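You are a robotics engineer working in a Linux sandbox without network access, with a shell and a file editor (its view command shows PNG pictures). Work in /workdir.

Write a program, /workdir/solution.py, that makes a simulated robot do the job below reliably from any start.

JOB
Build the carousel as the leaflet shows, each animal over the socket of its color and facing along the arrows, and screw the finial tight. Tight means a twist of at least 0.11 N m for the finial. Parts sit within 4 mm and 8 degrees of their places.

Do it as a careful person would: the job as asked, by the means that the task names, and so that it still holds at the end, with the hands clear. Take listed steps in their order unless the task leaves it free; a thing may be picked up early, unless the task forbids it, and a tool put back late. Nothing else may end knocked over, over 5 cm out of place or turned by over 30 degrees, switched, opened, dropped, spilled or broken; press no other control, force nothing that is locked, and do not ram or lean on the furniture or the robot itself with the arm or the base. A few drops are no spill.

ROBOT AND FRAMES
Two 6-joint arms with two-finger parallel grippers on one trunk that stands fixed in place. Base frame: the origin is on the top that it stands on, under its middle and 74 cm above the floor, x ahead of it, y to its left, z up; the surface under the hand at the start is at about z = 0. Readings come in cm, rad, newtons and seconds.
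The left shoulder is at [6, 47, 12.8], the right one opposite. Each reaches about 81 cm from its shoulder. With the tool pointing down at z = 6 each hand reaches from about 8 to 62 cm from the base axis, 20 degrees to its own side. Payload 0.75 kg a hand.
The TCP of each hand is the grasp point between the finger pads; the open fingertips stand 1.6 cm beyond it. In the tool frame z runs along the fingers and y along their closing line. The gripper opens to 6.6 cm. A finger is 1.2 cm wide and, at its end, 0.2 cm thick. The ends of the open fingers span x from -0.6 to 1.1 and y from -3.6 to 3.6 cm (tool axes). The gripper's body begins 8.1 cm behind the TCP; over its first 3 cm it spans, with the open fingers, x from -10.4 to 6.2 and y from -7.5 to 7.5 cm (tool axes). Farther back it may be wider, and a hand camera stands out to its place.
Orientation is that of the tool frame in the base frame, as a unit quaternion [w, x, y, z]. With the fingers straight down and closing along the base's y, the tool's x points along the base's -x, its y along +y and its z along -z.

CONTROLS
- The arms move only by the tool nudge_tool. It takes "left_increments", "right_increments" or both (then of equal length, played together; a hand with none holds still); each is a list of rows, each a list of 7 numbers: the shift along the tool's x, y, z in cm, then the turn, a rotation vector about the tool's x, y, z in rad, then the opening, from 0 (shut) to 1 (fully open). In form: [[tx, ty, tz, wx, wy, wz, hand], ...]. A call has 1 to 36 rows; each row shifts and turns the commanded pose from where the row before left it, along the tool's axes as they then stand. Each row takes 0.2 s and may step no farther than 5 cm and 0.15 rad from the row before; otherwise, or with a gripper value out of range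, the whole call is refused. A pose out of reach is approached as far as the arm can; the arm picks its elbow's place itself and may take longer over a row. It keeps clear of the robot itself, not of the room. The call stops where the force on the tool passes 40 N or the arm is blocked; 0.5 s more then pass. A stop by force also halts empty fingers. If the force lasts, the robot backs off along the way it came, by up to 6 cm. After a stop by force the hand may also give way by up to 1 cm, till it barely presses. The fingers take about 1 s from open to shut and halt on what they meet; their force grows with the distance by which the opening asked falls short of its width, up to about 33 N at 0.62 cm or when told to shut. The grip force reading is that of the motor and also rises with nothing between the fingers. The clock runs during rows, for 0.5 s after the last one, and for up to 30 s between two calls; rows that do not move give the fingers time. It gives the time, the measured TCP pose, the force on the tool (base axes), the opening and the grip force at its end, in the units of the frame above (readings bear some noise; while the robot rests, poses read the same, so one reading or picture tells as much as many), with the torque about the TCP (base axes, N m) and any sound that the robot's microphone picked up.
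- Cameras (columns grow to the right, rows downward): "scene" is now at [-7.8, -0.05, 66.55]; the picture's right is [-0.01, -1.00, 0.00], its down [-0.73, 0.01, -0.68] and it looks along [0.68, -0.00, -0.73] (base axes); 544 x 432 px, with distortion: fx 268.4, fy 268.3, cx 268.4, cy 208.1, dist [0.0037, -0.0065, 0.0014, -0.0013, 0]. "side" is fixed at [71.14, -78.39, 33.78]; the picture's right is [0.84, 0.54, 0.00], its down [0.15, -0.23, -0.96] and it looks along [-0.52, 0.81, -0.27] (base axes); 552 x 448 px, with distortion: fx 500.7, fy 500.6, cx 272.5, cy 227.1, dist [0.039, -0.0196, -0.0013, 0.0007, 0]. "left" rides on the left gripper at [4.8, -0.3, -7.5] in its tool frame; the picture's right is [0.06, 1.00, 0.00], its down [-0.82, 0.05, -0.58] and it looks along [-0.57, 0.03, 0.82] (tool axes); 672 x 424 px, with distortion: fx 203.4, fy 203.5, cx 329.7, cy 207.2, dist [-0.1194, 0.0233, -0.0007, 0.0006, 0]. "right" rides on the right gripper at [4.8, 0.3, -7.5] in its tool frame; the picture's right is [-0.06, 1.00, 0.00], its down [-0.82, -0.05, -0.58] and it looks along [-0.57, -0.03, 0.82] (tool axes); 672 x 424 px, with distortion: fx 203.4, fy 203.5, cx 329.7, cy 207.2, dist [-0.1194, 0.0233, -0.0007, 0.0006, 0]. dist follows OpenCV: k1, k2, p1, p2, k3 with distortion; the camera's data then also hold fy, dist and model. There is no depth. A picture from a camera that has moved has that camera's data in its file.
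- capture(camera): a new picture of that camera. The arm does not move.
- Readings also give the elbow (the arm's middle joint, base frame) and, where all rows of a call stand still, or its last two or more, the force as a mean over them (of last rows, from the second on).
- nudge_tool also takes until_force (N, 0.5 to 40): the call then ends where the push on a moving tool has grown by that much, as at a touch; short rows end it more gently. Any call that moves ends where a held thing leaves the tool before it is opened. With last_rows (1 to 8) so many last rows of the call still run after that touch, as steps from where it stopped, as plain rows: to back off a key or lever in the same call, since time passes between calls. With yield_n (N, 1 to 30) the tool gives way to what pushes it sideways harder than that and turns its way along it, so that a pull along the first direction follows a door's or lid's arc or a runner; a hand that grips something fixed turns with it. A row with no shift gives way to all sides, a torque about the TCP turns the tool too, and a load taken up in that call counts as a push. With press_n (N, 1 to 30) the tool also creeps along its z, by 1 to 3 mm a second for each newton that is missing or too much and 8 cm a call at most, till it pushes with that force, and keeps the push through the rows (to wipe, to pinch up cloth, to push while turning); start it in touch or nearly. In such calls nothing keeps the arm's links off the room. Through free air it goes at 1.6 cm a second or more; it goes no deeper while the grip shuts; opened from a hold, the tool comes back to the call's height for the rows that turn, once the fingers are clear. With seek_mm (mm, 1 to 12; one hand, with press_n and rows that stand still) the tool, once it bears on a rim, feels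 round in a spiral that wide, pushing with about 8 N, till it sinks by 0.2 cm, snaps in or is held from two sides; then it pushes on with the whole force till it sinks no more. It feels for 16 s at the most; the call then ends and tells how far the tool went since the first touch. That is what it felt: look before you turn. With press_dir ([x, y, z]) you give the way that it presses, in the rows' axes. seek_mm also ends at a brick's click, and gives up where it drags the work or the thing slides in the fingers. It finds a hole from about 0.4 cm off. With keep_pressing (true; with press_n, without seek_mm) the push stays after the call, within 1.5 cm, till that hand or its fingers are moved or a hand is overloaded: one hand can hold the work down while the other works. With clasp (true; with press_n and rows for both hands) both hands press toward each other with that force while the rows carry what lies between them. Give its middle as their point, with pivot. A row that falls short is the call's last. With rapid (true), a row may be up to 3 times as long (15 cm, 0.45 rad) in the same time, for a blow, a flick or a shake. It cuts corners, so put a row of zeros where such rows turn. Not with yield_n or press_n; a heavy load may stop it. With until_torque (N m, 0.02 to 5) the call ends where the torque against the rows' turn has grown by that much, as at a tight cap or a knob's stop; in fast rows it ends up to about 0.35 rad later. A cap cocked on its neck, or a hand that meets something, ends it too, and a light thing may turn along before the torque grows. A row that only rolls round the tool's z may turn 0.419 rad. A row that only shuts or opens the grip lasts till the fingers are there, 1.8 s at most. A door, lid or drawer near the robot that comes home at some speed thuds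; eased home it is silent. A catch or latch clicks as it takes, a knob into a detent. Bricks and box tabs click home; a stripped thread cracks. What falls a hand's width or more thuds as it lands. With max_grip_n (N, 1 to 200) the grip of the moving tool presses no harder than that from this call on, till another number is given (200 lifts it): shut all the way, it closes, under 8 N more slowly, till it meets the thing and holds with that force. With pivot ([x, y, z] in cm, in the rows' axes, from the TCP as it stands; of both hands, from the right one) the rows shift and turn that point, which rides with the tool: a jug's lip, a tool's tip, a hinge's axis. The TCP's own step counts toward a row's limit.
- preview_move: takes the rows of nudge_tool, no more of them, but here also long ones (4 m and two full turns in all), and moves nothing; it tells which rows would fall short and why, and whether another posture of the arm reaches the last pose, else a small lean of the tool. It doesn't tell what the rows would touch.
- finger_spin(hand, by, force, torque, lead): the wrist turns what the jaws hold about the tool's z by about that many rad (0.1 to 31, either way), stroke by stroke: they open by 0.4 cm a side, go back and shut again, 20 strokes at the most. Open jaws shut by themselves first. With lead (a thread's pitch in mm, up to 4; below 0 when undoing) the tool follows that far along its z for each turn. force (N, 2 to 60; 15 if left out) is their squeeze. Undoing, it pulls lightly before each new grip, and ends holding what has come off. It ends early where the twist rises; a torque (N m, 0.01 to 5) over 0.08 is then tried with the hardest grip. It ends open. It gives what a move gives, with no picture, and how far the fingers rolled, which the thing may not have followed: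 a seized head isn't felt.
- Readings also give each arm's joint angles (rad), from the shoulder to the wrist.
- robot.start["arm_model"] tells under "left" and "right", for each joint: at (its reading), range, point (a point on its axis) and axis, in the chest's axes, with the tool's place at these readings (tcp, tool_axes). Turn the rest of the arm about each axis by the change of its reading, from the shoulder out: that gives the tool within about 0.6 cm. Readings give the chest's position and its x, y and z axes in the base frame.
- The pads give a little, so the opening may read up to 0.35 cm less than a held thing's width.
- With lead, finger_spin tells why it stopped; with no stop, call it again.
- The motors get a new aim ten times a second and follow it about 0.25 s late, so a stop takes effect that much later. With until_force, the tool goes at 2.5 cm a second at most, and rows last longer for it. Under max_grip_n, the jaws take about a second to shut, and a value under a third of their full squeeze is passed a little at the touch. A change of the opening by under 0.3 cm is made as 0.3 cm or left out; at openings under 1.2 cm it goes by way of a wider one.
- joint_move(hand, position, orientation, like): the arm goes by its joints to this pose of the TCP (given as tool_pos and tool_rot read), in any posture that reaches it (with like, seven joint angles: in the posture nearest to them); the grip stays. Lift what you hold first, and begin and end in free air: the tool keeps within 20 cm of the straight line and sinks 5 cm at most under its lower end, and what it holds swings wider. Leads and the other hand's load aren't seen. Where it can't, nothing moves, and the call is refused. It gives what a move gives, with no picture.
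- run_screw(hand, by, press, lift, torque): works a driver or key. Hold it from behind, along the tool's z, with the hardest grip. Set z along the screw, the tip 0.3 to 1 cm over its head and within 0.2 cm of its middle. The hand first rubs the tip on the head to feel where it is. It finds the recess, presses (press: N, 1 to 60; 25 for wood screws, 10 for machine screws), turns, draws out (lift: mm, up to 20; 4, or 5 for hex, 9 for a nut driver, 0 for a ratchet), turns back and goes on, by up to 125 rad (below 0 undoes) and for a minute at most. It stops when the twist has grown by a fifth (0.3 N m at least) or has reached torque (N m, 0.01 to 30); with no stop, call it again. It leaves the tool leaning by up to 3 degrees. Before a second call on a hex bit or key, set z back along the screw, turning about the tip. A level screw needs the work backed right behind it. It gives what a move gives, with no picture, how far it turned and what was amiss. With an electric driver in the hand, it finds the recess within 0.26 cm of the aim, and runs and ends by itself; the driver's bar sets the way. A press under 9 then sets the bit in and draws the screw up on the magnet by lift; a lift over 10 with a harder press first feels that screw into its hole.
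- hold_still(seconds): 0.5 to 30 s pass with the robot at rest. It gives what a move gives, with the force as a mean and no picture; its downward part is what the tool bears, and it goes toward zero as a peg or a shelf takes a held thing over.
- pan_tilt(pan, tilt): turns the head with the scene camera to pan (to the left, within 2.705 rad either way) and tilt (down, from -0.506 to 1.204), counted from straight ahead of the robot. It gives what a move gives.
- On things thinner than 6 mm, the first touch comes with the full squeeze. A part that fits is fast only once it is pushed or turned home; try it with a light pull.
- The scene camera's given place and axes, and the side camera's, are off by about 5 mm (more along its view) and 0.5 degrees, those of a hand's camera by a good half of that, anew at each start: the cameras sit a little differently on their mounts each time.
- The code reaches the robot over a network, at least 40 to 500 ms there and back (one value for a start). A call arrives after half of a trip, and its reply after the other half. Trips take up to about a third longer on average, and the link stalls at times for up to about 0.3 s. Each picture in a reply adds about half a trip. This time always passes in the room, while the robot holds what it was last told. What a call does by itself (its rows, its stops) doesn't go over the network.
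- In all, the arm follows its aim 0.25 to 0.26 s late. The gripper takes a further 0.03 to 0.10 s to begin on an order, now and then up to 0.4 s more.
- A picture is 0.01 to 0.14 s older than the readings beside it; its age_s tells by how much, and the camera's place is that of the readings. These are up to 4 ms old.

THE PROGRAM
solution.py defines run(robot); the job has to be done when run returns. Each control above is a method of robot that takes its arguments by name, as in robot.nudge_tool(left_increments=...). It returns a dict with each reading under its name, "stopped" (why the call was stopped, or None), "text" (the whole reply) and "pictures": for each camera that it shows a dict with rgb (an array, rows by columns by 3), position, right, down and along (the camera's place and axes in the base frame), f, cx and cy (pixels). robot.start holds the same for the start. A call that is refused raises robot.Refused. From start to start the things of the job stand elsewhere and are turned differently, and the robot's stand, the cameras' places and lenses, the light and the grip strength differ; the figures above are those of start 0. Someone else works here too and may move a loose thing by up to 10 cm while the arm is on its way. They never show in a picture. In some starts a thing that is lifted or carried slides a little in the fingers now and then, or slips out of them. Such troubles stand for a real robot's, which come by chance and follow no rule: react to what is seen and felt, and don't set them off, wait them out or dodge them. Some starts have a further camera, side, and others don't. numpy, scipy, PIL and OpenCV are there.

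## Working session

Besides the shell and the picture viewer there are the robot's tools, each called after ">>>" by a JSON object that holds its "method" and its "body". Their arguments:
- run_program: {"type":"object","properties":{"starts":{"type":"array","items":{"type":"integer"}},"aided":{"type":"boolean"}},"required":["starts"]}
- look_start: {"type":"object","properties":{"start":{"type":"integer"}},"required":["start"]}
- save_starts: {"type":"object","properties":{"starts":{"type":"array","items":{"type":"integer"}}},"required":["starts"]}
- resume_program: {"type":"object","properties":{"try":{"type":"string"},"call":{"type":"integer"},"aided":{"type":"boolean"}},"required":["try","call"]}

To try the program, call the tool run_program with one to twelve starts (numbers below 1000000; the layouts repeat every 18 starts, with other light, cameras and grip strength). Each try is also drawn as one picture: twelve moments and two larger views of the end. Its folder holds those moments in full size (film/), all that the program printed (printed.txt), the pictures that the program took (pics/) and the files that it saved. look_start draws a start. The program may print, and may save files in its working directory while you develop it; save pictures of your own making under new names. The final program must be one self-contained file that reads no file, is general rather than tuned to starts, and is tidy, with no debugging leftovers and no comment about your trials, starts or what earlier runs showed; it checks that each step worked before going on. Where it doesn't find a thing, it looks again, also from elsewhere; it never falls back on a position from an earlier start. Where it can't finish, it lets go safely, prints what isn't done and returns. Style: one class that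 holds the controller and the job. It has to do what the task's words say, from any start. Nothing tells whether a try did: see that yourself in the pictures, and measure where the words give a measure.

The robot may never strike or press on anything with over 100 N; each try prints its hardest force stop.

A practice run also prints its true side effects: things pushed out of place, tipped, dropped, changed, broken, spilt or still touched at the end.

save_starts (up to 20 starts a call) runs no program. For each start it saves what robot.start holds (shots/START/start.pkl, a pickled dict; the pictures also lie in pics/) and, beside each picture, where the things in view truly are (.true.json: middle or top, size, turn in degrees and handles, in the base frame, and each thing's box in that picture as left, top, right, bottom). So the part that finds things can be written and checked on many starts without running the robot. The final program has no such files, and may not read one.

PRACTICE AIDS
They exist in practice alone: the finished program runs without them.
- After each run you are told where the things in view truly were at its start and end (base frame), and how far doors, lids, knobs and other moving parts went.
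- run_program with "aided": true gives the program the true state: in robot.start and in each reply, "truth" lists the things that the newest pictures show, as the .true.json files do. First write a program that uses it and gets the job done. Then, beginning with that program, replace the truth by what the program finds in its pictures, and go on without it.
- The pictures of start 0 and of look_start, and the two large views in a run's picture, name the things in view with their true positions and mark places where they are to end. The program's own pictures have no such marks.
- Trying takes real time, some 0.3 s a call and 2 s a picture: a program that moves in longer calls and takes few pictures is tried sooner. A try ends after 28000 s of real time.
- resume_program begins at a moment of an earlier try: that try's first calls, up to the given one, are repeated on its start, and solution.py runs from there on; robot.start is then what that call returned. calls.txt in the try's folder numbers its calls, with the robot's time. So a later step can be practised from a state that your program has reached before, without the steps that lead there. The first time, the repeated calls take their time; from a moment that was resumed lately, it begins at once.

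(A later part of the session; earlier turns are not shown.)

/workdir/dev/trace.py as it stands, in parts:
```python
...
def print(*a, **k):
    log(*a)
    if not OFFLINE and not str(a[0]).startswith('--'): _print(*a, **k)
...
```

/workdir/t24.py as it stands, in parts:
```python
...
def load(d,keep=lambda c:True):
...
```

```bash
cd /workdir && awk '/-- rabbit/{f=1} f' runs/033_start60/trace.txt | head -70 | cut -c1-330; echo ======; awk '/-- short bead pink/{f=1} f' runs/033_start63/trace.txt | head -60 | cut -c1-330
```

```text
-- rabbit pink call 542 t 909.3
  anchor 544  
 examine 549 snail -> snail [-17.9 5.8 0.1] lean 0
 plan left cost 3.0 w 1.6 tilt 45 at [-16.6 13.6 0.0] lean 0 
  feel 562 [0.5 0.3 0.2 0.2 0.1 0.3] sh 0.82 w 1.52
-- rabbit pink call 562 t 950.3
  feel 564 [-0.1 0.0 -0.2 0.1 -0.7 0.1] sh 0.80 w 1.52
  platform [177.4 0.2 -2.7] 
  mouth [-0.8 0.1 -0.0] sh 0.76
  feel 567 [0.1 -0.0 0.0 0.1 0.7 0.0] sh 0.84 w 1.52
  enter False [0.5 0.1 -0.8] [1.2 -0.9 -1.0] [0.1 1.6 -0.9] [-0.5 -0.3 -1.1] [-2.2 1.2 -1.3]
Setback: the rabbit does not go in
-- rabbit pink call 598 t 1016.8
  feel 600 [-0.1 0.0 0.1 -0.1 -0.8 0.1] sh 0.82 w 1.52
  platform [175.7 -0.4 -1.5] 
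  mouth [-0.4 -0.4 -0.0] sh 0.84
  feel 606 [0.1 -0.0 -0.1 0.0 0.5 -0.0] sh 0.84 w 1.52
  feel 610 [0.0 -0.0 0.0 0.2 0.1 0.0] sh 0.79 w 1.52
  enter True [-1.2 0.2 -6.6] [-1.0 0.2 -8.8]
  release 611 [-0.32 -5.94 7.67] F [0 -1 3]
  platform [176.2 -1.1 -1.9] 
  verify rabbit [1.3 0.0 0.5 0.5 0.0 0.1] sh 0.74 cov [0.33 0.73]
-- duck yellow call 614 t 1034.5
  anchor 616  
 examine 621 duck -> duck [-12.9 -10.9 0.8] lean 90
 plan right cost 14.2 w 5.1 tilt 52 at [-12.9 -10.9 0.8] lean 90 rest [-7.0 -17.0 1.2]
  feel 628 [0.1 0.7 0.0 -0.1 -1.3 0.2] sh 0.75 w 5.15
  feel 630 [0.1 0.1 -0.3 -0.0 0.5 0.0] sh 0.84 w 5.15
  release 636 [-6.92 -17.11 1.15] F [0 1 4]
 examine 642 duck -> duck [-6.7 -17.1 1.2] lean 0
-- duck yellow call 642 t 1086.9
 plan left cost 2.2 w 1.6 tilt 38 at [-6.7 -17.1 1.2] lean 0 
  feel 659 [-0.5 0.6 -1.0 -0.0 -0.5 0.5] sh 0.76 w 1.52
-- duck yellow call 659 t 1114.5
  feel 661 [-0.1 -0.2 -0.1 0.3 -0.6 0.2] sh 0.65 w 1.52
  platform [176.2 -1.1 -1.9] 
  mouth [0.4 0.2 -0.0] sh 0.95
  feel 663 [0.0 0.1 -0.1 0.3 -0.2 0.3] sh 0.80 w 1.52
  feel 672 [-0.0 0.0 -0.0 0.2 0.4 0.0] sh 0.71 w 1.52
  enter True [2.2 0.2 -1.8] [-0.9 1.8 -6.6] [-1.5 1.8 -12.1]
  release 673 [0.46 5.68 7.33] F [0 -1 4]
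  platform [176.2 -1.1 -1.9] 
  verify duck [-1.7 -1.2 1.2 -0.6 -0.4 -0.2] sh 0.70 cov [0.49 0.86]
-- snail green call 676 t 1141.3
 plan right cost 5.7 w 1.6 tilt 15 at [-17.9 5.8 0.1] lean 0 
  feel 690 [-1.6 0.6 -0.6 -0.1 -2.2 -0.2] sh 0.76 w 1.52
-- snail green call 690 t 1167.0
  feel 693 [-0.0 0.1 0.2 0.1 0.1 -0.1] sh 0.66 w 1.52
  platform [176.2 -1.1 -1.9] 
  mouth [-0.1 -1.1 0.0] sh 0.06
  platform [176.2 -1.1 -1.9] 
  verify pole [-0.0 0.0 0.0 0.0 0.0 0.0] sh 0.00 cov [0.53 1.00]
  platform [176.2 -1.1 -1.9] 
  verify pole [-0.0 0.0 0.0 0.0 0.0 0.0] sh 0.00 cov [0.52 1.00]
  anchor 701  
 examine 707 pole -> None [5.7 -0.6 4.6] lean 0
Setback: the pole does not show in its place
-- pole green call 710 t 1215.0
  feel 713 [0.1 0.0 -0.4 -0.1 -0.1 -0.1] sh 0.74 w 1.52
  release 715 [-5.46 -33.42 1.24] F [-1 -2 11]
 examine 721 snail -> snail [-5.2 -33.4 1.2] lean 0
-- pole green call 721 t 1236.8
 examine 728 pole -> None [3.9 -4.7 1.6] lean 90
  anchor 733  
 examine 735 pole -> None [7.0 -0.1 1.6] lean 90
 examine 741 pole -> None [4.1 -9.1 1.6] lean 90
 examine 750 pole -> None [3.9 -4.7 1.6] lean 90
 examine 756 pole -> None [7.0 -0.0 1.6] lean 90
 examine 762 pole -> None [4.1 -9.5 1.6] lean 90
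 examine 768 pole -> None [-4.4 -10.9 1.6] lean 90
======
-- short bead pink call 408 t 798.4
  anchor 412  
 examine 416 canopy -> canopy [9.0 -22.0 1.3] lean 0
 examine 420 long bead -> long bead [12.2 -40.5 1.3] lean 0
 examine 424 crown ring -> crown ring [16.9 -39.8 1.4] lean 0
 plan right cost 2.1 w 1.9 tilt 15 at [11.4 -33.5 1.3] lean 0 
  feel 435 [1.9 0.7 0.3 -0.2 0.9 -0.1] sh 0.78 w 1.77
-- short bead pink call 435 t 849.1
  feel 437 [0.0 0.0 -0.2 -0.1 0.2 -0.0] sh 0.61 w 1.77
  platform [-179.6 1.1 -0.4] 
  mouth [-0.2 -0.4 -0.0] sh 0.80
  feel 439 [0.1 0.0 -0.3 -0.0 0.5 -0.0] sh 0.64 w 1.77
  enter False [-1.8 -1.3 -0.6] [-1.5 -1.3 -0.6] [0.3 -1.0 -0.7] [1.2 0.6 -0.9] [0.2 0.2 -1.0]
Setback: the short bead does not go in
-- short bead pink call 469 t 921.8
  feel 471 [0.0 0.0 -0.0 -0.0 -0.2 -0.0] sh 0.63 w 1.77
  platform [-179.3 1.3 0.9] 
  mouth [-0.2 0.0 -0.0] sh 0.71
  feel 473 [0.1 -0.1 -0.2 -0.1 -0.0 -0.0] sh 0.69 w 1.77
  enter False [0.0 -0.3 -0.7] [-0.3 -0.2 -1.0] [1.2 0.9 -4.0] [1.9 2.0 -4.7] [-0.1 -0.4 -4.9] [0.2 -0.2 -5.4] [-0.4 -1.1 -4.2] [-0.0 -0.3 -5.6] [-0.6 0.1 -5.0] [-1.4 -1.0 -5.5]
Setback: the short bead does not go in
-- short bead pink call 511 t 1001.9
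  feel 513 [-2.7 0.0 -1.0 0.0 18.8 0.0] sh 0.42 w 1.66
  platform [-179.0 1.1 0.6] 
-- short bead pink call 513 t 1003.0
  feel 515 [0.2 -0.0 -0.3 0.1 -0.2 -0.0] sh 0.52 w 1.66
  platform [-178.4 0.3 1.3] 
  mouth [-0.9 0.2 -0.0] sh 0.86
  feel 517 [0.1 0.0 -0.3 0.1 -0.2 -0.0] sh 0.57 w 1.66
  feel 526 [0.3 -0.0 -0.5 0.1 -1.1 -0.0] sh 0.45 w 1.66
  enter True [-0.7 0.7 -6.8] [-0.9 0.5 -11.3]
  release 527 [0.25 -5.53 10.05] F [5 9 1]
  platform [177.4 0.9 0.4] 
  verify short bead [3.6 0.0 -1.5 0.0 -0.0 0.5] sh 0.33 cov [0.68 0.08]
  platform [177.3 0.7 0.5] 
  verify short bead [-0.3 0.3 -0.4 -0.0 -0.0 0.1] sh 0.00 cov [0.72 0.00]
  platform [176.9 2.2 -0.2] 
  verify short bead [0.0 0.0 0.0 0.0 0.0 0.0] sh 0.00 cov [0.69 0.01]
 examine 542 short bead -> None [-0.1 -5.8 6.0] lean 0
Setback: the short bead does not show in its place
-- short bead pink call 543 t 1058.2
 sweep 549
 sweep 551
 examine 557 short bead -> None [4.6 -3.0 1.2] lean 0
 sweep 559
 sweep 561
 sweep 564
 sweep 566
 examine 572 short bead -> None [4.7 2.8 1.2] lean 0
 sweep 574
 sweep 576
  anchor 583  
 examine 585 short bead -> None [-0.1 -5.8 6.0] lean 0
Setback: the short bead is not in view
-- short bead pink call 586 t 1148.4
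 sweep 592
 sweep 594
 examine 601 short bead -> None [4.6 -3.2 1.2] lean 0
 sweep 604
 sweep 606
```

View /workdir/runs/033_start60/film.png

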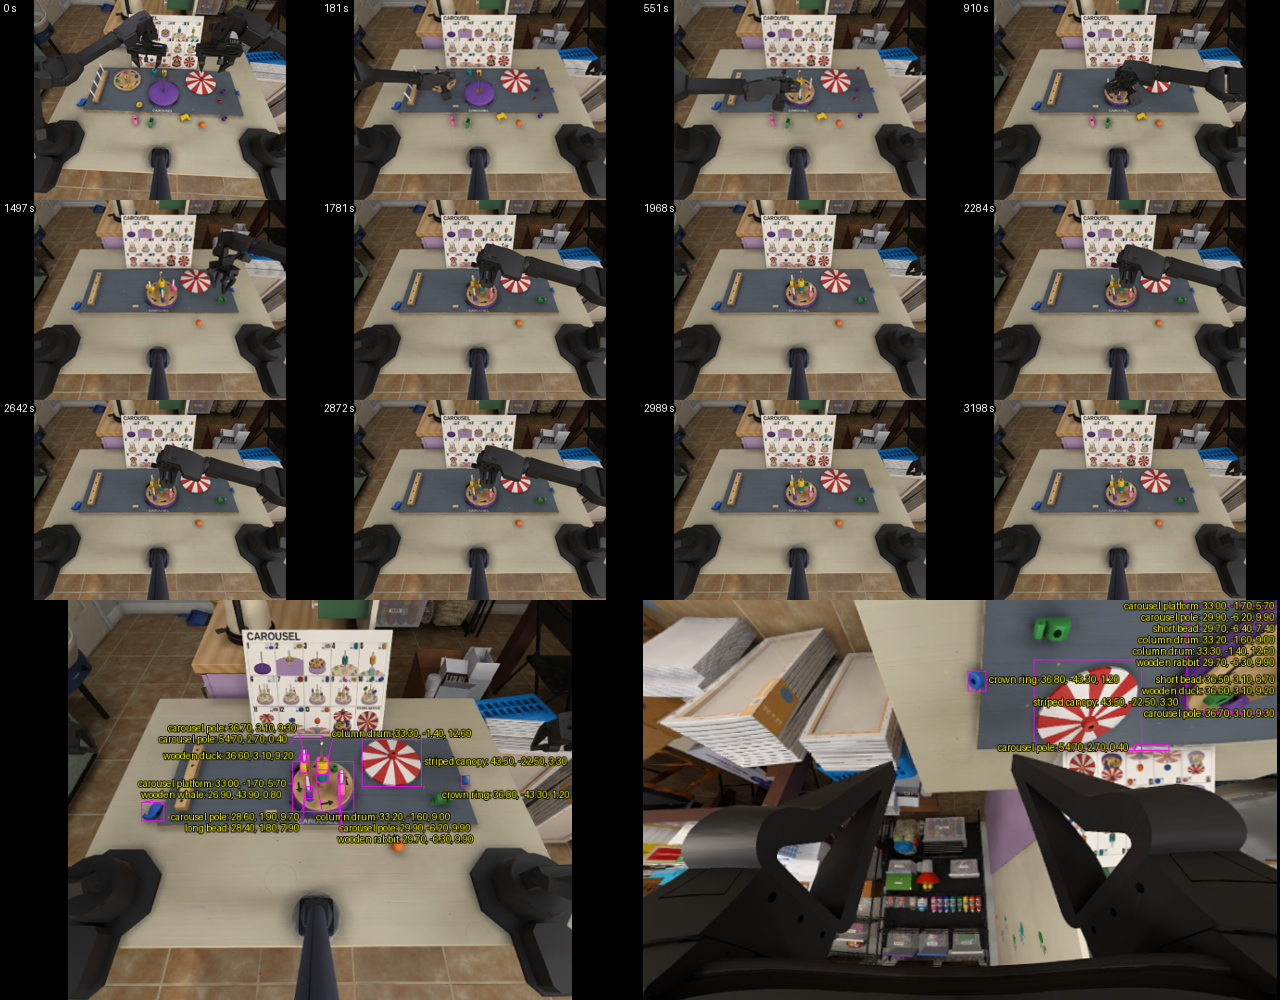

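```bash
cd /workdir && awk '/-- pole green/{f=1} /-- rabbit/{exit} f' runs/033_start60/trace.txt | cut -c1-300; cat t25.py t27.py t24.py
```

```text
-- pole green call 273 t 479.8
 plan left cost 1.0 w 0.8 tilt 45 at [6.5 36.5 1.2] lean 0 
  anchor 275  
  feel 284 [0.0 0.7 -0.7 0.2 -0.1 0.2] sh 0.79 w 0.66
-- pole green call 284 t 500.1
  feel 286 [0.1 -0.0 -0.6 -0.2 0.2 -0.2] sh 0.85 w 0.66
  platform [-176.9 -0.6 -1.0] 
  mouth [-0.0 -0.2 -0.0] sh 0.85
  feel 288 [0.2 -0.2 -0.3 0.1 0.2 0.1] sh 0.78 w 0.66
  feel 298 [0.6 0.1 -0.2 -0.2 1.3 -0.2] sh 0.80 w 0.66
  enter True [-0.3 1.3 -6.1] [0.1 1.8 -10.7]
  release 299 [5.74 0.04 4.75] F [10 -8 -2]
  platform [-176.8 -0.3 -0.7] 
  verify pole [0.4 -0.4 0.1 0.1 0.1 -0.7] sh 0.70 cov [0.59 0.90]
-- pole yellow call 302 t 522.8
 plan left cost 0.9 w 0.8 tilt 45 at [12.5 36.5 1.2] lean 0 
  feel 311 [-0.0 0.2 -0.1 -0.0 0.7 -0.0] sh 0.66 w 0.66
-- pole yellow call 311 t 539.2
  feel 313 [0.2 0.3 -0.5 -0.1 -0.0 -0.1] sh 0.86 w 0.66
  platform [-177.2 -1.3 -1.5] 
  mouth [0.2 -0.0 -0.0] sh 0.91
  feel 315 [0.2 0.0 -0.2 -0.0 0.3 -0.0] sh 0.89 w 0.66
  enter False [0.2 -1.2 -1.4] [0.5 2.2 -1.7] [-0.3 1.3 -1.8] [-0.4 2.1 -1.9] [0.6 1.2 -1.7]
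Setback: the pole does not go in
-- pole yellow call 341 t 596.5
  feel 343 [-0.0 -0.1 -0.2 0.2 -0.1 0.2] sh 0.89 w 0.66
  platform [-179.9 -0.7 -2.8] 
  mouth [0.3 0.0 -0.0] sh 0.91
  feel 347 [0.1 0.0 -0.0 -0.0 0.2 -0.0] sh 0.89 w 0.66
  feel 357 [0.3 0.1 0.3 0.0 0.8 0.0] sh 0.80 w 0.66
  enter True [0.9 0.4 -2.0] [-0.8 1.2 -5.5] [-0.5 1.2 -8.7]
  release 358 [0.07 5.60 4.51] F [-0 -2 5]
  platform [179.7 -1.4 -2.0] 
  verify pole [0.4 -0.5 0.5 -0.2 0.1 -0.2] sh 0.66 cov [0.64 0.86]
-- short bead yellow call 361 t 621.7
 examine 367 short bead -> short bead [-4.0 -31.0 1.2] lean 0
 examine 373 short bead -> None [10.8 -30.0 1.2] lean 0
 examine 379 short bead -> None [16.0 -26.6 1.2] lean 0
 examine 383 short bead -> short bead [20.1 -39.1 0.1] lean 0
 examine 387 canopy -> canopy [9.0 -22.1 1.3] lean 0
 examine 391 long bead -> long bead [1.9 -33.7 1.2] lean 0
 plan right cost 3.3 w 1.9 tilt 38 at [-4.0 -31.0 1.2] lean 0 
  feel 399 [-0.8 0.5 -0.4 0.0 0.3 0.0] sh 0.72 w 1.76
-- short bead yellow call 399 t 685.7
  feel 401 [-0.1 0.0 -0.1 0.0 0.1 0.0] sh 0.73 w 1.76
  platform [179.3 -1.0 -4.2] 
  mouth [0.0 -0.6 -0.0] sh 0.86
  feel 403 [-0.0 -0.0 -0.0 -0.0 0.1 -0.0] sh 0.72 w 1.76
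  feel 413 [-0.1 0.0 0.3 0.0 -1.0 0.0] sh 0.54 w 1.76
  enter True [0.3 0.4 -1.8] [-1.2 -0.4 -5.7] [-0.9 0.5 -9.0]
  release 414 [-0.04 5.57 10.02] F [4 13 -1]
  platform [179.2 -0.8 -4.5] 
  verify short bead [0.9 0.7 0.3 -0.1 -0.0 -0.3] sh 0.88 cov [0.35 0.69]
-- short bead pink call 417 t 713.8
 plan right cost 2.3 w 1.9 tilt 15 at [20.1 -39.1 0.1] lean 0 
  feel 429 [1.6 0.5 -0.1 -0.1 0.3 0.0] sh 0.71 w 1.76
-- short bead pink call 429 t 732.9
  feel 431 [0.0 0.1 0.2 0.0 -0.7 0.0] sh 0.74 w 1.76
  platform [178.7 -0.3 -4.4] 
  mouth [-0.1 -0.3 0.0] sh 0.90
  feel 434 [0.0 0.0 -0.0 0.1 0.7 0.0] sh 0.70 w 1.76
  feel 442 [-0.2 -0.0 -0.1 0.1 1.0 0.0] sh 0.56 w 1.76
  enter True [-1.7 -1.8 -4.1] [-1.8 -1.8 -10.8]
  release 443 [-0.55 -6.04 8.11] F [1 0 3]
  platform [178.1 -0.1 -4.4] 
  verify short bead [1.2 0.2 0.2 -0.1 -0.2 -0.9] sh 0.68 cov [0.49 0.93]
-- long bead green call 446 t 754.7
 examine 451 long bead -> long bead [-14.2 -31.5 -0.0] lean 0
 plan right cost 1.5 w 1.9 tilt 38 at [1.9 -33.7 1.2] lean 0 
  feel 461 [0.6 0.4 0.4 -0.2 -0.1 -0.2] sh 0.79 w 1.79
-- long bead green call 461 t 778.1
  feel 463 [-0.2 0.1 0.1 0.0 0.5 0.0] sh 0.69 w 1.79
  platform [178.4 0.2 -4.2] 
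  mouth [-0.5 -1.4 0.0] sh 0.90
  feel 466 [-0.0 0.0 0.2 -0.1 -0.0 -0.1] sh 0.65 w 1.79
  enter False [1.0 -0.5 -1.3] [-0.3 0.3 -1.5] [0.5 -0.4 -1.4] [-1.7 -0.2 -1.5] [0.9 2.0 -1.6]
Setback: the long bead does not go in
-- long bead green call 492 t 839.4
  feel 494 [-0.1 0.0 0.0 0.1 0.1 0.1] sh 0.64 w 1.79
  platform [176.6 -0.2 -3.7] 
  mouth [-0.5 -0.9 0.0] sh 0.88
  feel 496 [-0.0 0.0 0.1 -0.1 -0.0 -0.0] sh 0.69 w 1.79
  feel 507 [-0.1 -0.1 0.5 0.0 0.8 0.0] sh 0.57 w 1.79
  enter True [0.6 -1.4 -1.4] [-0.9 -1.6 -4.6] [-0.7 -1.2 -11.2]
  release 508 [5.77 -0.45 6.20] F [1 0 3]
  platform [178.6 0.4 -4.3] 
  verify long bead [0.7 -0.5 -0.4 0.0 -0.4 -0.3] sh 0.96 cov [0.47 0.79]
-- long bead blue call 511 t 866.5
 plan right cost 1.3 w 1.9 tilt 15 at [-14.2 -31.5 -0.0] lean 0 
  feel 523 [1.5 0.5 0.4 -0.1 -0.0 -0.0] sh 0.75 w 1.68
-- long bead blue call 523 t 882.3
  feel 525 [-0.1 0.3 0.1 0.1 -0.2 0.0] sh 0.63 w 1.68
  platform [178.8 -0.5 -4.6] 
  mouth [-0.5 -0.5 -0.0] sh 0.90
  feel 527 [0.0 0.0 0.0 0.0 0.3 0.0] sh 0.65 w 1.68
  feel 538 [-0.2 -0.2 0.1 -0.0 0.4 -0.0] sh 0.53 w 1.68
  enter True [-0.8 -0.8 -5.2] [-1.1 -1.0 -12.3]
  release 539 [-5.83 -0.20 6.21] F [-1 -0 4]
  platform [177.4 -0.1 -4.3] 
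  verify long bead [0.1 -0.2 -0.5 0.2 0.4 0.4] sh 0.61 cov [0.55 0.74]
# montage: python3 t25.py [cols=4] [half=100] RUN:call,call RUN:call...
from t24 import *; from dbg import *; from solution import *
opt=dict(a.split('=') for a in sys.argv[1:] if '=' in a); ims=[]; half=int(opt.get('half',100)); size=int(opt.get('size',400))
for a in sys.argv[1:]:
    if '=' in a: continue
    run,cs=a.split(':'); V=load(run,lambda c:any(0<=c-int(k)<=25 for k in cs.split(','))); calls=sorted(V)
    for c in map(int,cs.split(',')):
        v=V[c]; items=[]
        if v.by!='head':
            a=v.arm; nxt=V[calls[min(calls.index(c)+1,len(calls)-1)]].b; na=next(x for x in nxt.arms if x.name==a.name)
            if a.load: items=[(a.load.shape.pieces,v.tool@na.hold,(0,255,0))]
        if opt.get('all'): items+=[(t.shape.pieces,t.pose,(0,255,255)) for t in v.b.things if t.sure and (v.by=='head' or t is not v.arm.load)]
        centre=(336,int(opt.get('y',190))) if v.by!='head' else project(v,[(0,0,8)])[0]
        im=show(v,items,centre,half,size/2/half); cv2.putText(im,str(c),(5,20),0,.7,(0,255,255),2); ims.append(im)
mont(ims,int(opt.get('cols',4)),'v/a.png')
# log listing: python3 t27.py RUN a b
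import pickle,sys,numpy as np
from scipy.spatial.transform import Rotation as R
np.set_printoptions(precision=2,suppress=True,linewidth=200)
st,log=pickle.load(open('runs/%s/log.pkl'%sys.argv[1],'rb')); base=int(sys.argv[4]) if len(sys.argv)>4 else 0
for i,(n,k,x) in enumerate(log,1+base):
    if not int(sys.argv[2])<=i<=int(sys.argv[3]): continue
    if isinstance(x,str): print(i,n,x); continue
    if n=='capture': print(i,'capture',k); continue
    h='left' if 'left_increments' in k or k.get('hand')=='left' else 'right'
    print(i,n[:6],h[0],len(k.get(h+'_increments',[])),'t%.0f'%x['clock'],np.array(x[h+'_tool_pos']),'F',np.array(x[h+'_force']).round(0),'T',np.array(x[h+'_torque']),'w %.2f g %.0f'%(x[h+'_width'],x[h+'_finger_force']),x['stopped'] or '',x.get('sound',''), x['text'][:150] if 'out of' in x['text'] or 'short' in x['text'] else '')
# replay a run with its own program, collecting views
import sys,importlib.util,io,contextlib,pickle,numpy as np
from replay import Replay
def collect(d):
    sp=importlib.util.spec_from_file_location('old',d+'/solution.py'); M=importlib.util.module_from_spec(sp); sp.loader.exec_module(M)
    out=[]; L=M.CarouselBuilder.look; H=M.CarouselBuilder.head_view
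    def look(b,arm):
        v=L(b,arm); f=sys._getframe(1).f_code.co_name
        out.append(dict(call=M.BASE_CALL+len(b.robot.log),by=f,picture=v.picture,reading=v.reading,arm=arm.name,width=arm.width,state=M.snapshot(b))); return v
    def head(b):
        v=H(b); out.append(dict(call=M.BASE_CALL+len(b.robot.log),by='head',picture=v.picture,pose=v.pose,free=v.free.copy(),state=M.snapshot(b))); return v
    M.CarouselBuilder.look=look; M.CarouselBuilder.head_view=head; M.guard=lambda s:None
    import os; R=Replay(d); R.log=R.log[:int(os.environ.get('UPTO',9999))]; M.OFFLINE=True; M.CarouselBuilder.finish=lambda b:None
    with contextlib.redirect_stdout(io.StringIO()): M.run(R)
    pickle.dump(out,open(d+'/views.pkl','wb')); return out
def load(d,keep=lambda c:True):
    import os,solution as S
    d='runs/'+d; out=pickle.load(open(d+'/views.pkl','rb')) if os.path.exists(d+'/views.pkl') else collect(d); V={}
    first=next((o for o in out if o['by'] not in('calibrate',)),out[-1])
    for o in out:
        if not keep(o['call']): continue
        b=S.restore(None,(first if o['by']=='calibrate' else o)['state'])
        if o['by']=='head': v=S.make_view(o['picture'],o['pose'],b.head_gain); v.free=o['free']
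        else: arm=next(a for a in b.arms if a.name==o['arm']); v=b.hand_view(arm,o['picture'],o['reading'],o['width']); v.arm=arm
        v.b=b; v.by=o['by']; v.call=o['call']; V[o['call']]=v
    return V
if __name__=='__main__':
    V=load(sys.argv[1]); print([(c,v.by) for c,v in V.items()])
```

```bash
cd /workdir && python3 t27.py 033_start60 500 512 | cut -c1-200; echo; python3 t27.py 033_start60 540 562 | cut -c1-200; python3 - <<'E'
import pickle,numpy as np
st,log=pickle.load(open('runs/033_start60/log.pkl','rb'))
last=None
for i,(n,k,x) in enumerate(log,1):
    if isinstance(x,str) or not 490<i<720: continue
    t=x.get('truth')
    if t:
        P=[tuple(np.round(o.get('middle',o.get('top')),1)) for o in t if 'pole' in o['name']]
        print(i,n,k.get('camera'),[list(map(float,p)) for p in P])
E
```

```text
500 nudge_ r 3 t848 [40.62 -2.15 17.28] F [ 2.  2. -2.] T [ 0.14 -0.07 -0.14] w 1.79 g 30   
501 nudge_ r 5 t850 [40.63 -2.22 17.28] F [-0.  1. -2.] T [ 0.18 -0.1  -0.14] w 1.79 g 30   
502 nudge_ r 8 t852 [40.8  -2.15 16.45] F [-7. -5.  3.] T [ 0.04 -0.07 -0.03] w 1.79 g 30   
503 nudge_ r 17 t857 [40.74 -2.2  17.  ] F [-7. -7. -2.] T [ 0.14 -0.08 -0.1 ] w 1.79 g 30   
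504 nudge_ r 5 t858 [40.66 -2.12 17.01] F [-6. -4. -1.] T [ 0.2  -0.06 -0.13] w 1.79 g 30   
505 nudge_ r 4 t860 [40.68 -2.15 16.13] F [-5. -5.  0.] T [-0.01  0.08  0.04] w 1.79 g 30   
506 nudge_ r 2 t861 [40.72 -2.1  15.47] F [-6. -5. -1.] T [ 0.06 -0.22 -0.11] w 1.79 g 30   
507 capture {'camera': 'right'}
508 nudge_ r 9 t864 [40.89 -1.84  9.  ] F [1. 0. 3.] T [-0.13  0.11  0.15] w 1.79 g 30   
509 nudge_ r 2 t865 [40.98 -1.91  8.73] F [2. 2. 2.] T [-0.07  0.2   0.13] w 3.20 g 0   
510 nudge_ r 4 t866 [41.1  -1.9  12.84] F [ 1.  2. -5.] T [ 0.14 -0.1  -0.14] w 3.20 g 0   
511 capture {'camera': 'right'}
512 capture {'camera': 'scene'}

540 nudge_ r 2 t908 [28.27 -1.09  8.02] F [0. 1. 3.] T [-0.15  0.13  0.  ] w 3.16 g 0   
541 nudge_ r 4 t909 [28.41 -0.88 12.21] F [ 1.  2. -5.] T [ 0.16 -0.13  0.02] w 3.16 g 0   
542 capture {'camera': 'right'}
543 capture {'camera': 'scene'}
544 joint_ r 0 t911 [28.46 -0.77 12.28] F [2. 2. 3.] T [-0.21  0.08 -0.03] w 3.16 g 0   
545 nudge_ r 30 t918 [ 28.1  -46.74  25.94] F [3. 1. 4.] T [-0.07  0.11  0.  ] w 3.16 g 0   
546 nudge_ l 12 t921 [17.62 10.02  9.66] F [-3.  4.  1.] T [ 0.06  0.03 -0.07] w 6.59 g 0   
547 capture {'camera': 'left'}
548 nudge_ l 18 t926 [21.09  7.32 10.48] F [-6.  6. -1.] T [-0.18 -0.06  0.14] w 6.59 g 0   
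549 capture {'camera': 'left'}
550 nudge_ l 36 t935 [15.78 24.13 36.69] F [ 1. -6.  7.] T [0.16 0.14 0.04] w 4.21 g 0   
551 nudge_ l 20 t939 [16.63 13.76  7.1 ] F [-1. -1.  3.] T [ 0.1  -0.04  0.15] w 4.21 g 0   
552 capture {'camera': 'left'}
553 nudge_ l 2 t941 [17.05 13.73  4.77] F [0. 1. 2.] T [ 0.16 -0.05  0.2 ] w 2.89 g 0   
554 nudge_ l 2 t942 [16.9  13.47  5.16] F [-1. -8. -3.] T [ 0.14 -0.09  0.08] w 2.89 g 0   
555 nudge_ l 2 t943 [16.66 13.81  4.85] F [0. 2. 3.] T [-0.19  0.04 -0.15] w 2.89 g 0   
556 nudge_ l 2 t944 [16.94 13.59  5.08] F [-1. -6. -3.] T [ 0.14 -0.05  0.2 ] w 2.89 g 0   
557 nudge_ l 4 t946 [16.94 13.59  2.04] F [-1. -1.  3.] T [ 0.14 -0.08  0.17] w 2.89 g 0   
558 nudge_ l 1 t946 [16.71 13.63  2.13] F [-0. -7. -4.] T [ 0.02 -0.07 -0.07] w 2.89 g 0   
559 nudge_ l 1 t947 [16.92 13.69  2.19] F [ 0. -0.  2.] T [-0.14  0.18 -0.01] w 2.89 g 0   
560 nudge_ l 2 t949 [16.97 13.76  2.14] F [0. 0. 3.] T [-0.18  0.22 -0.04] w 1.52 g 30   
561 nudge_ l 4 t950 [16.8  13.85  7.01] F [ 0. -1. -5.] T [-0.17  0.02 -0.13] w 1.52 g 30   
562 capture {'camera': 'left'}Traceback (most recent call last):
  File "<stdin>", line 8, in <module>
    return _wrapfunc(a, 'round', decimals=decimals, out=out)
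    return _wrapit(obj, method, *args, **kwds)
    result = getattr(arr, method)(*args, **kwds)
TypeError: unsupported operand type(s) for *: 'NoneType' and 'float'
```

```bash
cd /workdir && python3 - <<'E'
import pickle,numpy as np
st,log=pickle.load(open('runs/033_start60/log.pkl','rb'))
last=None
for i,(n,k,x) in enumerate(log,1):
    if isinstance(x,str) or not 490<i<900: continue
    t=x.get('truth')
    if t and last is None: print(t[0]); last=1
    if t and n=='capture':
        P=[[v for v in o.values() if isinstance(v,list)][0] for o in t if 'pole' in o['name'] or 'platform' in o['name']]
        if i<730 or i%10==0: print(i,k.get('camera'),P)
E
```

```text
{'name': 'brass washer', 'centre': [34.5, -0.8, 3.6], 'size': [3.2, 3.2, 0.4], 'yaw': -10.0, 'tilt': 0, 'foot_top_z': [3.4, 3.8]}
494 right [[34.4, -0.8, 5.3], [28.7, -0.4, 9.2], [34.1, -6.6, 9.2], [40.3, -1.1, 9.2], [34.8, 5.0, 9.2]]
496 right [[34.4, -0.8, 5.3], [28.7, -0.4, 9.2], [34.1, -6.6, 9.2], [40.3, -1.1, 9.2], [34.8, 5.0, 9.2]]
507 right [[34.4, -0.8, 5.3], [28.6, -0.4, 9.2], [34.0, -6.6, 9.2], [40.3, -1.2, 9.2], [34.9, 5.0, 9.2]]
511 right [[34.5, -0.8, 5.3], [28.7, -0.7, 9.2], [34.4, -6.6, 9.2], [40.3, -1.0, 9.2], [34.6, 5.0, 9.2]]
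512 scene [[34.5, -0.8, 5.3], [28.7, -0.7, 9.2], [34.4, -6.6, 9.2], [40.3, -1.0, 9.2], [34.6, 5.0, 9.2]]
514 right [[34.5, -0.8, 5.3], [28.7, -0.7, 9.2], [34.4, -6.6, 9.2], [40.3, -1.0, 9.2], [34.6, 5.0, 9.2]]
523 right [[34.5, -0.8, 5.3], [28.7, -0.7, 9.2], [34.4, -6.6, 9.2], [40.3, -1.0, 9.2], [34.6, 5.0, 9.2]]
525 right [[34.5, -0.8, 5.3], [28.7, -0.7, 9.2], [34.4, -6.6, 9.2], [40.3, -1.0, 9.2], [34.6, 5.0, 9.2]]
527 right [[34.5, -0.8, 5.3], [28.7, -0.7, 9.2], [34.4, -6.6, 9.2], [40.3, -1.0, 9.2], [34.6, 5.0, 9.2]]
538 right [[34.5, -0.8, 5.3], [28.7, -0.8, 9.2], [34.4, -6.6, 9.2], [40.3, -1.0, 9.2], [34.6, 5.0, 9.2]]
542 right [[34.6, -0.8, 5.3], [28.9, -0.5, 9.2], [34.3, -6.6, 9.2], [40.4, -1.1, 9.2], [34.8, 5.0, 9.2]]
543 scene [[34.6, -0.8, 5.3], [28.9, -0.5, 9.2], [34.3, -6.6, 9.2], [40.4, -1.1, 9.2], [34.8, 5.0, 9.2]]
547 left [[34.6, -0.8, 5.3], [28.9, -0.5, 9.2], [34.3, -6.6, 9.2], [40.4, -1.1, 9.2], [34.8, 5.0, 9.2]]
549 left [[34.6, -0.8, 5.3], [28.9, -0.5, 9.2], [34.3, -6.6, 9.2], [40.4, -1.1, 9.2], [34.8, 5.0, 9.2]]
552 left [[34.6, -0.8, 5.3], [28.9, -0.5, 9.2], [34.3, -6.6, 9.2], [40.4, -1.1, 9.2], [34.8, 5.0, 9.2]]
562 left [[34.6, -0.8, 5.3], [28.9, -0.5, 9.2], [34.3, -6.6, 9.2], [40.4, -1.1, 9.2], [34.8, 5.0, 9.2]]
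564 left [[34.6, -0.8, 5.3], [28.9, -0.5, 9.2], [34.3, -6.6, 9.2], [40.4, -1.1, 9.2], [34.8, 5.0, 9.2]]
567 left [[34.6, -0.8, 5.3], [28.9, -0.5, 9.2], [34.3, -6.6, 9.2], [40.4, -1.1, 9.2], [34.8, 5.0, 9.2]]
600 left [[34.5, -0.7, 5.3], [28.7, -0.3, 9.2], [34.1, -6.5, 9.2], [40.3, -1.1, 9.2], [34.9, 5.1, 9.2]]
606 left [[34.5, -0.7, 5.3], [28.7, -0.3, 9.2], [34.1, -6.5, 9.2], [40.3, -1.1, 9.2], [34.9, 5.1, 9.2]]
610 left [[34.5, -0.7, 5.3], [28.7, -0.3, 9.2], [34.1, -6.5, 9.2], [40.3, -1.1, 9.2], [34.9, 5.1, 9.2]]
614 left [[34.5, -0.7, 5.3], [28.7, -0.3, 9.2], [34.2, -6.5, 9.2], [40.3, -1.1, 9.2], [34.9, 5.1, 9.2]]
615 scene [[34.5, -0.7, 5.3], [28.7, -0.3, 9.2], [34.2, -6.5, 9.2], [40.3, -1.1, 9.2], [34.9, 5.1, 9.2]]
619 right [[34.5, -0.7, 5.3], [28.7, -0.3, 9.2], [34.2, -6.5, 9.2], [40.3, -1.1, 9.2], [34.9, 5.1, 9.2]]
621 right [[34.5, -0.7, 5.3], [28.7, -0.3, 9.2], [34.2, -6.5, 9.2], [40.3, -1.1, 9.2], [34.9, 5.1, 9.2]]
623 right [[34.5, -0.7, 5.3], [28.7, -0.3, 9.2], [34.2, -6.5, 9.2], [40.3, -1.1, 9.2], [34.9, 5.1, 9.2]]
628 right [[34.5, -0.7, 5.3], [28.7, -0.3, 9.2], [34.2, -6.5, 9.2], [40.3, -1.1, 9.2], [34.9, 5.1, 9.2]]
630 right [[34.5, -0.7, 5.3], [28.7, -0.3, 9.2], [34.2, -6.5, 9.2], [40.3, -1.1, 9.2], [34.9, 5.1, 9.2]]
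640 right [[34.5, -0.7, 5.3], [28.7, -0.3, 9.2], [34.2, -6.5, 9.2], [40.3, -1.1, 9.2], [34.9, 5.1, 9.2]]
642 right [[34.5, -0.7, 5.3], [28.7, -0.3, 9.2], [34.2, -6.5, 9.2], [40.3, -1.1, 9.2], [34.9, 5.1, 9.2]]
643 scene [[34.5, -0.7, 5.3], [28.7, -0.3, 9.2], [34.2, -6.5, 9.2], [40.3, -1.1, 9.2], [34.9, 5.1, 9.2]]
646 left [[34.5, -0.7, 5.3], [28.7, -0.3, 9.2], [34.2, -6.5, 9.2], [40.3, -1.1, 9.2], [34.9, 5.1, 9.2]]
659 left [[34.5, -0.7, 5.3], [28.7, -0.3, 9.2], [34.2, -6.5, 9.2], [40.3, -1.1, 9.2], [34.9, 5.1, 9.2]]
661 left [[34.5, -0.7, 5.3], [28.7, -0.3, 9.2], [34.2, -6.5, 9.2], [40.3, -1.1, 9.2], [34.9, 5.1, 9.2]]
663 left [[34.5, -0.7, 5.3], [28.7, -0.3, 9.2], [34.2, -6.5, 9.2], [40.3, -1.1, 9.2], [34.9, 5.1, 9.2]]
672 left [[34.5, -0.8, 5.3], [28.7, -0.4, 9.2], [34.2, -6.6, 9.2], [40.3, -1.3, 9.2], [34.9, 5.1, 9.2]]
676 left [[34.5, -0.8, 5.3], [28.7, -0.4, 9.2], [34.2, -6.6, 9.2], [40.3, -1.3, 9.2], [35.1, 5.1, 9.2]]
677 scene [[34.5, -0.8, 5.3], [28.7, -0.4, 9.2], [34.2, -6.6, 9.2], [40.3, -1.3, 9.2], [35.1, 5.1, 9.2]]
680 right [[34.5, -0.8, 5.3], [28.7, -0.4, 9.2], [34.2, -6.6, 9.2], [40.3, -1.3, 9.2], [35.1, 5.1, 9.2]]
690 right [[34.5, -0.8, 5.3], [28.7, -0.4, 9.2], [34.2, -6.6, 9.2], [40.3, -1.3, 9.2], [35.1, 5.1, 9.2]]
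693 right [[34.7, -1.5, 6.6], [29.3, -1.7, 10.8], [34.6, -7.8, 9.6], [40.8, -2.5, 10.0], [35.5, 3.8, 11.2]]
696 left [[32.1, -2.5, 5.8], [26.9, -4.3, 10.0], [34.4, -7.7, 9.8], [37.8, -0.3, 9.4], [30.4, 3.2, 9.5]]
698 left [[32.1, -2.5, 5.8], [26.9, -4.3, 10.0], [34.4, -7.7, 9.8], [37.8, -0.3, 9.4], [30.4, 3.2, 9.5]]
700 left [[32.1, -2.5, 5.8], [26.9, -4.3, 10.0], [34.4, -7.7, 9.8], [37.8, -0.3, 9.4], [30.4, 3.2, 9.5]]
703 left [[32.1, -2.5, 5.8], [26.9, -4.3, 10.0], [34.4, -7.7, 9.8], [37.8, -0.3, 9.4], [30.4, 3.2, 9.5]]
705 left [[32.1, -2.5, 5.8], [26.9, -4.3, 10.0], [34.4, -7.7, 9.8], [37.8, -0.3, 9.4], [30.4, 3.2, 9.5]]
707 left [[32.1, -2.5, 5.8], [26.9, -4.3, 10.0], [34.4, -7.7, 9.8], [37.8, -0.3, 9.4], [30.4, 3.2, 9.5]]
713 right [[32.1, -2.5, 5.8], [26.9, -4.3, 10.0], [34.4, -7.7, 9.8], [37.8, -0.3, 9.4], [30.4, 3.2, 9.5]]
719 right [[32.1, -2.5, 5.8], [26.9, -4.3, 10.0], [34.4, -7.7, 9.8], [37.8, -0.3, 9.4], [30.4, 3.2, 9.5]]
721 right [[32.1, -2.5, 5.8], [26.9, -4.3, 10.0], [34.4, -7.7, 9.8], [37.8, -0.3, 9.4], [30.4, 3.2, 9.5]]
722 scene [[32.1, -2.5, 5.8], [26.9, -4.3, 10.0], [34.4, -7.7, 9.8], [37.8, -0.3, 9.4], [30.4, 3.2, 9.5]]
724 right [[32.1, -2.5, 5.8], [26.9, -4.3, 10.0], [34.4, -7.7, 9.8], [37.8, -0.3, 9.4], [30.4, 3.2, 9.5]]
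726 right [[32.1, -2.5, 5.8], [26.9, -4.3, 10.0], [34.4, -7.7, 9.8], [37.8, -0.3, 9.4], [30.4, 3.2, 9.5]]
728 right [[32.1, -2.5, 5.8], [26.9, -4.3, 10.0], [34.4, -7.7, 9.8], [37.8, -0.3, 9.4], [30.4, 3.2, 9.5]]
730 right [[32.1, -2.5, 5.8], [26.9, -4.3, 10.0], [34.4, -7.7, 9.8], [37.8, -0.3, 9.4], [30.4, 3.2, 9.5]]
750 right [[32.1, -2.5, 5.8], [26.6, -2.6, 9.9], [32.8, -7.9, 9.9], [38.1, -1.8, 9.4], [32.0, 3.5, 9.5]]
760 right [[32.1, -2.5, 5.8], [26.6, -2.6, 9.9], [32.8, -7.9, 9.9], [38.1, -1.8, 9.4], [32.0, 3.5, 9.5]]
780 right [[32.1, -2.5, 5.8], [26.6, -2.6, 9.9], [32.8, -7.9, 9.9], [38.1, -1.8, 9.4], [32.0, 3.5, 9.5]]
790 right [[32.1, -2.5, 5.8], [26.6, -2.6, 9.9], [32.8, -7.9, 9.9], [38.1, -1.8, 9.4], [32.0, 3.5, 9.5]]
820 right [[32.7, -2.0, 5.8], [27.2, -2.6, 9.9], [33.8, -7.5, 9.8], [38.7, -1.0, 9.4], [32.2, 4.0, 9.5]]
830 left [[32.7, -2.1, 5.8], [27.2, -2.2, 9.9], [33.2, -7.7, 9.9], [38.7, -1.5, 9.4], [32.5, 4.0, 9.4]]
860 right [[32.7, -2.1, 5.8], [27.2, -2.2, 9.9], [33.2, -7.7, 9.9], [38.7, -1.5, 9.4], [32.5, 4.0, 9.4]]
880 right [[32.7, -2.1, 5.8], [27.2, -2.2, 9.9], [33.2, -7.7, 9.9], [38.7, -1.5, 9.4], [32.5, 4.0, 9.4]]
```

```bash
cd /workdir && python3 t27.py 033_start60 677 700 | cut -c1-200; UPTO=720 python3 t25.py all=1 cols=3 half=200 size=420 033_start60:680,690,693; python3 - <<'E'
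import pickle,numpy as np
st,log=pickle.load(open('runs/033_start60/log.pkl','rb'))
for i in range(688,696):
    n,k,x=log[i-1]
    if 'right_joint angles' in x: print(i,n,x['right_joint angles'],x['right_elbow'],x['right_tool_rot'], x['text'][:200].replace('\n',' | '))
E
```

```text
677 capture {'camera': 'scene'}
678 nudge_ l 24 t1150 [27.71 46.42 26.15] F [ 5. -1.  4.] T [ 0.07 -0.26 -0.01] w 2.92 g 0   
679 nudge_ r 25 t1156 [16.17  5.37  6.59] F [0. 2. 3.] T [-0.12  0.09 -0.01] w 4.13 g 0   
680 capture {'camera': 'right'}
681 nudge_ r 1 t1158 [16.11  4.94  4.37] F [ 2. 14. -1.] T [-0.19  0.08 -0.06] w 2.85 g 0   
682 nudge_ r 1 t1159 [16.14  4.92  4.7 ] F [-0.  2. -5.] T [0.2  0.09 0.01] w 2.85 g 0   
683 nudge_ r 4 t1160 [16.04  5.14  2.87] F [0. 2. 4.] T [-0.19  0.04 -0.03] w 2.85 g 0   
684 nudge_ r 1 t1161 [15.95  4.99  2.63] F [ -2. -11.  -1.] T [ 0.17 -0.08  0.05] w 2.85 g 0   
685 nudge_ r 1 t1162 [16.21  5.11  2.74] F [ -0. -11.  -0.] T [0.22 0.08 0.04] w 2.85 g 0   
686 nudge_ r 1 t1163 [16.12  4.9   2.23] F [ 2. 15. -2.] T [-0.25 -0.08 -0.03] w 2.85 g 0   
687 nudge_ r 1 t1164 [16.06  5.17  2.97] F [-0.  4. -4.] T [-0.12  0.05 -0.03] w 2.85 g 0   
688 nudge_ r 2 t1166 [16.09  5.23  3.02] F [1. 7. 1.] T [-0.07  0.06 -0.06] w 1.52 g 30   
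689 nudge_ r 4 t1167 [16.02  5.1   7.7 ] F [ 1.  2. -4.] T [ 0.19 -0.08  0.02] w 1.52 g 30   
690 capture {'camera': 'right'}
691 nudge_ r 36 t1175 [35.11 -0.03 18.71] F [ 6. 16.  4.] T [-0.07  0.1   0.02] w 1.52 g 31   
692 nudge_ r 1 t1176 [35.84 -0.41 18.78] F [ 5. 15.  3.] T [-0.08  0.1  -0.04] w 1.52 g 30   
693 capture {'camera': 'right'}
694 nudge_ r 19 t1181 [ 27.72 -47.7   26.06] F [3. 0. 3.] T [0.05 0.2  0.01] w 1.52 g 30   
695 nudge_ l 12 t1184 [38.82  4.78 18.63] F [-6.  7. -1.] T [ 0.23  0.05 -0.15] w 6.59 g 0   
696 capture {'camera': 'left'}
697 nudge_ l 16 t1189 [34.35 -2.39 18.85] F [ 0. -2.  4.] T [0.14 0.17 0.05] w 6.59 g 0   
698 capture {'camera': 'left'}
699 nudge_ l 1 t1190 [34.43 -2.32 18.87] F [  7. -20.   5.] T [0.12 0.17 0.09] w 6.59 g 0   
700 capture {'camera': 'left'}
688 nudge_tool [1.466, 0.728, 0.0, 1.14, -0.243, 1.286, -1.473] [8.49, -22.68, 31.21] [0.007, 0.991, -0.067, 0.116] clock: 1165.5 | left_tool_pos: [27.57, 46.4, 25.96] | left_tool_rot: [0.223, -0.025, 0.974, -0.027] | left_force: [2.2, 0.4, 0.8] | left_mean force: [2.56, -0.52, 1.25] | left_torque: [0.07, -0.09, 0.01] | left_w
689 nudge_tool [1.466, 0.681, 0.0, 1.066, -0.232, 1.41, -1.503] [8.5, -23.6, 32.41] [0.009, 0.991, -0.067, 0.114] clock: 1167.0 | left_tool_pos: [27.57, 46.4, 25.95] | left_tool_rot: [0.223, -0.025, 0.974, -0.027] | left_force: [1.4, 0.0, 0.7] | left_torque: [0.06, -0.05, 0.0] | left_width: 2.92 | left_finger_force: 0.0 | left
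691 nudge_tool [0.946, 0.525, 0.0, 0.983, 0.199, 1.379, 2.407] [17.79, -30.61, 35.82] [-0.112, 0.664, 0.731, 0.115] clock: 1175.4 | left_tool_pos: [27.53, 46.38, 25.93] | left_tool_rot: [0.222, -0.025, 0.974, -0.026] | left_force: [1.1, -0.2, 1.3] | left_torque: [0.02, -0.02, -0.03] | left_width: 2.92 | left_finger_force: 0.1 | 
692 nudge_tool [0.929, 0.52, 0.0, 0.993, 0.206, 1.367, 2.529] [18.01, -30.89, 35.92] [-0.122, 0.713, 0.681, 0.112] clock: 1176.3 | left_tool_pos: [27.53, 46.38, 25.93] | left_tool_rot: [0.222, -0.025, 0.974, -0.026] | left_force: [1.7, -0.4, 0.9] | left_torque: [0.07, -0.04, 0.02] | left_width: 2.92 | left_finger_force: 0.0 | l
694 nudge_tool [-0.037, -0.773, 0.0, 2.159, 0.003, 1.293, -0.01] [-10.69, -46.4, 38.4] [0.229, 0.013, 0.973, -0.003] clock: 1181.3 | left_tool_pos: [27.52, 46.38, 25.92] | left_tool_rot: [0.222, -0.025, 0.974, -0.026] | left_force: [1.6, -0.7, 1.2] | left_torque: [0.05, -0.01, -0.01] | left_width: 2.92 | left_finger_force: 0.0 | 
695 nudge_tool [-0.037, -0.773, 0.0, 2.162, -0.003, 1.293, -0.01] [-10.69, -46.4, 38.4] [0.228, 0.012, 0.974, -0.007] clock: 1184.4 | left_tool_pos: [38.82, 4.78, 18.63] | left_tool_rot: [-0.014, -0.07, 0.961, -0.267] | left_force: [-6.5, 6.8, -1.2] | left_torque: [0.23, 0.05, -0.15] | left_width: 6.59 | left_finger_force: 0.0 | l
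```

View /workdir/v/a.png

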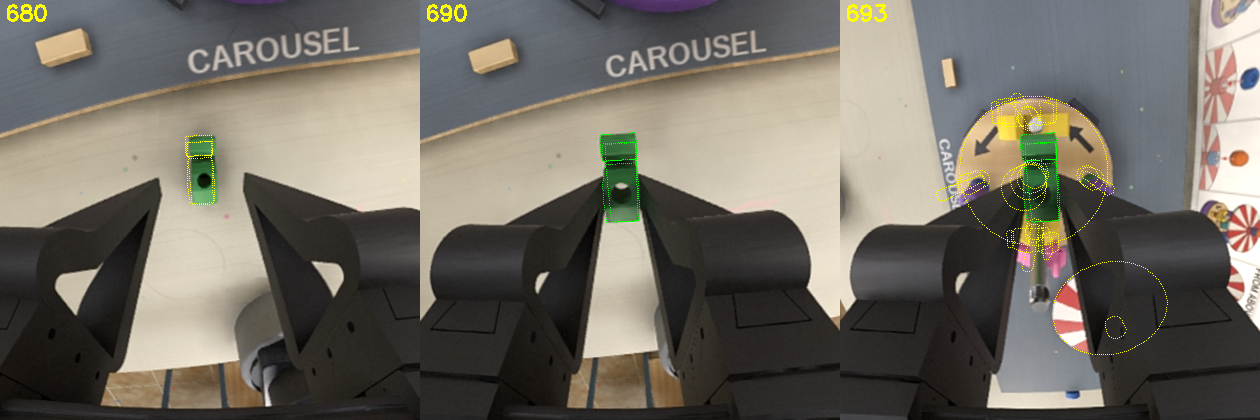

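```bash
cd /workdir && cat t67.py | head -40; cat replay.py
```

```text
# replay and log how near cross() comes to solids
import sys,importlib.util,io,contextlib,pickle,numpy as np,os
from replay import Replay
for run in sys.argv[1:]:
    d='runs/'+run
    sp=importlib.util.spec_from_file_location('old',d+'/solution.py'); M=importlib.util.module_from_spec(sp); sp.loader.exec_module(M)
    out=[]; G=M.CarouselBuilder.glide
    def glide(b,arm,path,*a,**k):
        f=sys._getframe(1)
        if f.f_code.co_name=='cross':
            L=f.f_locals; c=b.clearance(arm,path,L['balls'],L['solids'])
            if L['best'][0]<0: out.append((len(b.robot.log),f.f_back.f_back.f_code.co_name,arm.load.shape.name if arm.load else None,'spare %.2f min %.2f at %.2f'%(L['best'][0],c.min(),c.argmin()/len(c)),L['gaps'].round(2)))
        return G(b,arm,path,*a,**k)
    M.CarouselBuilder.glide=glide; M.guard=lambda s:None
    R=Replay(d); M.OFFLINE=True
    try:
        with contextlib.redirect_stdout(io.StringIO()): M.run(R)
    except BaseException as e: print('exc',repr(e)[:80])
    print(run,len(out)); [print('  ',*o) for o in out]; sys.stdout.flush()
"""Offline robots: Replay(run folder) feeds recorded replies; Ideal(start) moves perfectly and shows the start's pictures."""
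import pickle,glob,cv2,numpy as np,json
from scipy.spatial.transform import Rotation as Rot
class Replay:
    offline=True
    class Refused(Exception): pass
    def __init__(s,d):
        s.d=d; s.start,s.log=pickle.load(open(d+'/log.pkl','rb')); s.i=0; s.files=sorted(f for f in glob.glob(d+'/pics/*.png') if '/000_' not in f); s.files.sort(key=lambda f:int(f.split('/')[-1].split('_')[0])); s.k=0
    def __getattr__(s,a):
        def f(**k):
            if s.i>=len(s.log): raise KeyboardInterrupt('end of log')
            n,kk,x=s.log[s.i]
            if n!=a: raise KeyboardInterrupt('log differs at %d: %s vs %s'%(s.i,n,a))
            s.i+=1
            if isinstance(x,str): raise s.Refused(x)
            x=dict(x); P={}
            for c,p in x['pictures'].items():
                P[c]=dict(p,rgb=cv2.imread(s.files[s.k])[...,::-1].copy()); assert c in s.files[s.k]; s.k+=1
            x['pictures']=P
            return x
        return f
class Ideal:
    offline=True
    class Refused(Exception): pass
    def __init__(s,k):
        s.start=pickle.load(open(f'shots/{k}/start.pkl','rb')); s.now=dict(s.start); s.rows=0
        s.start['truth']=json.load(open(f'shots/{k}/pics/000_scene.true.json'))['things']
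    def nudge_tool(s,**k):
        s.now=dict(s.now)
        for h in('left','right'):
            rows=k.get(h+'_increments')
            if not rows: continue
            assert 1<=len(rows)<=36
            q=s.now[h+'_tool_rot']; R=Rot.from_quat([*q[1:],q[0]]); p=np.array(s.now[h+'_tool_pos'])
            for r in rows:
                assert np.linalg.norm(r[:3])<=5 and np.linalg.norm(r[3:6])<=.15 and 0<=r[6]<=1,r
                p=p+R.apply(r[:3]); R=R*Rot.from_rotvec(r[3:6]); s.rows+=1
            q=R.as_quat(); s.now[h+'_tool_pos']=list(p); s.now[h+'_tool_rot']=[q[3],*q[:3]]; s.now[h+'_width']=r[6]*6.6
        return s.now
    def joint_move(s,hand,position,orientation,like=None):
        s.now=dict(s.now); s.now[hand+'_tool_pos']=position; s.now[hand+'_tool_rot']=orientation; return s.now
    def __getattr__(s,a): return lambda **k: s.now
```

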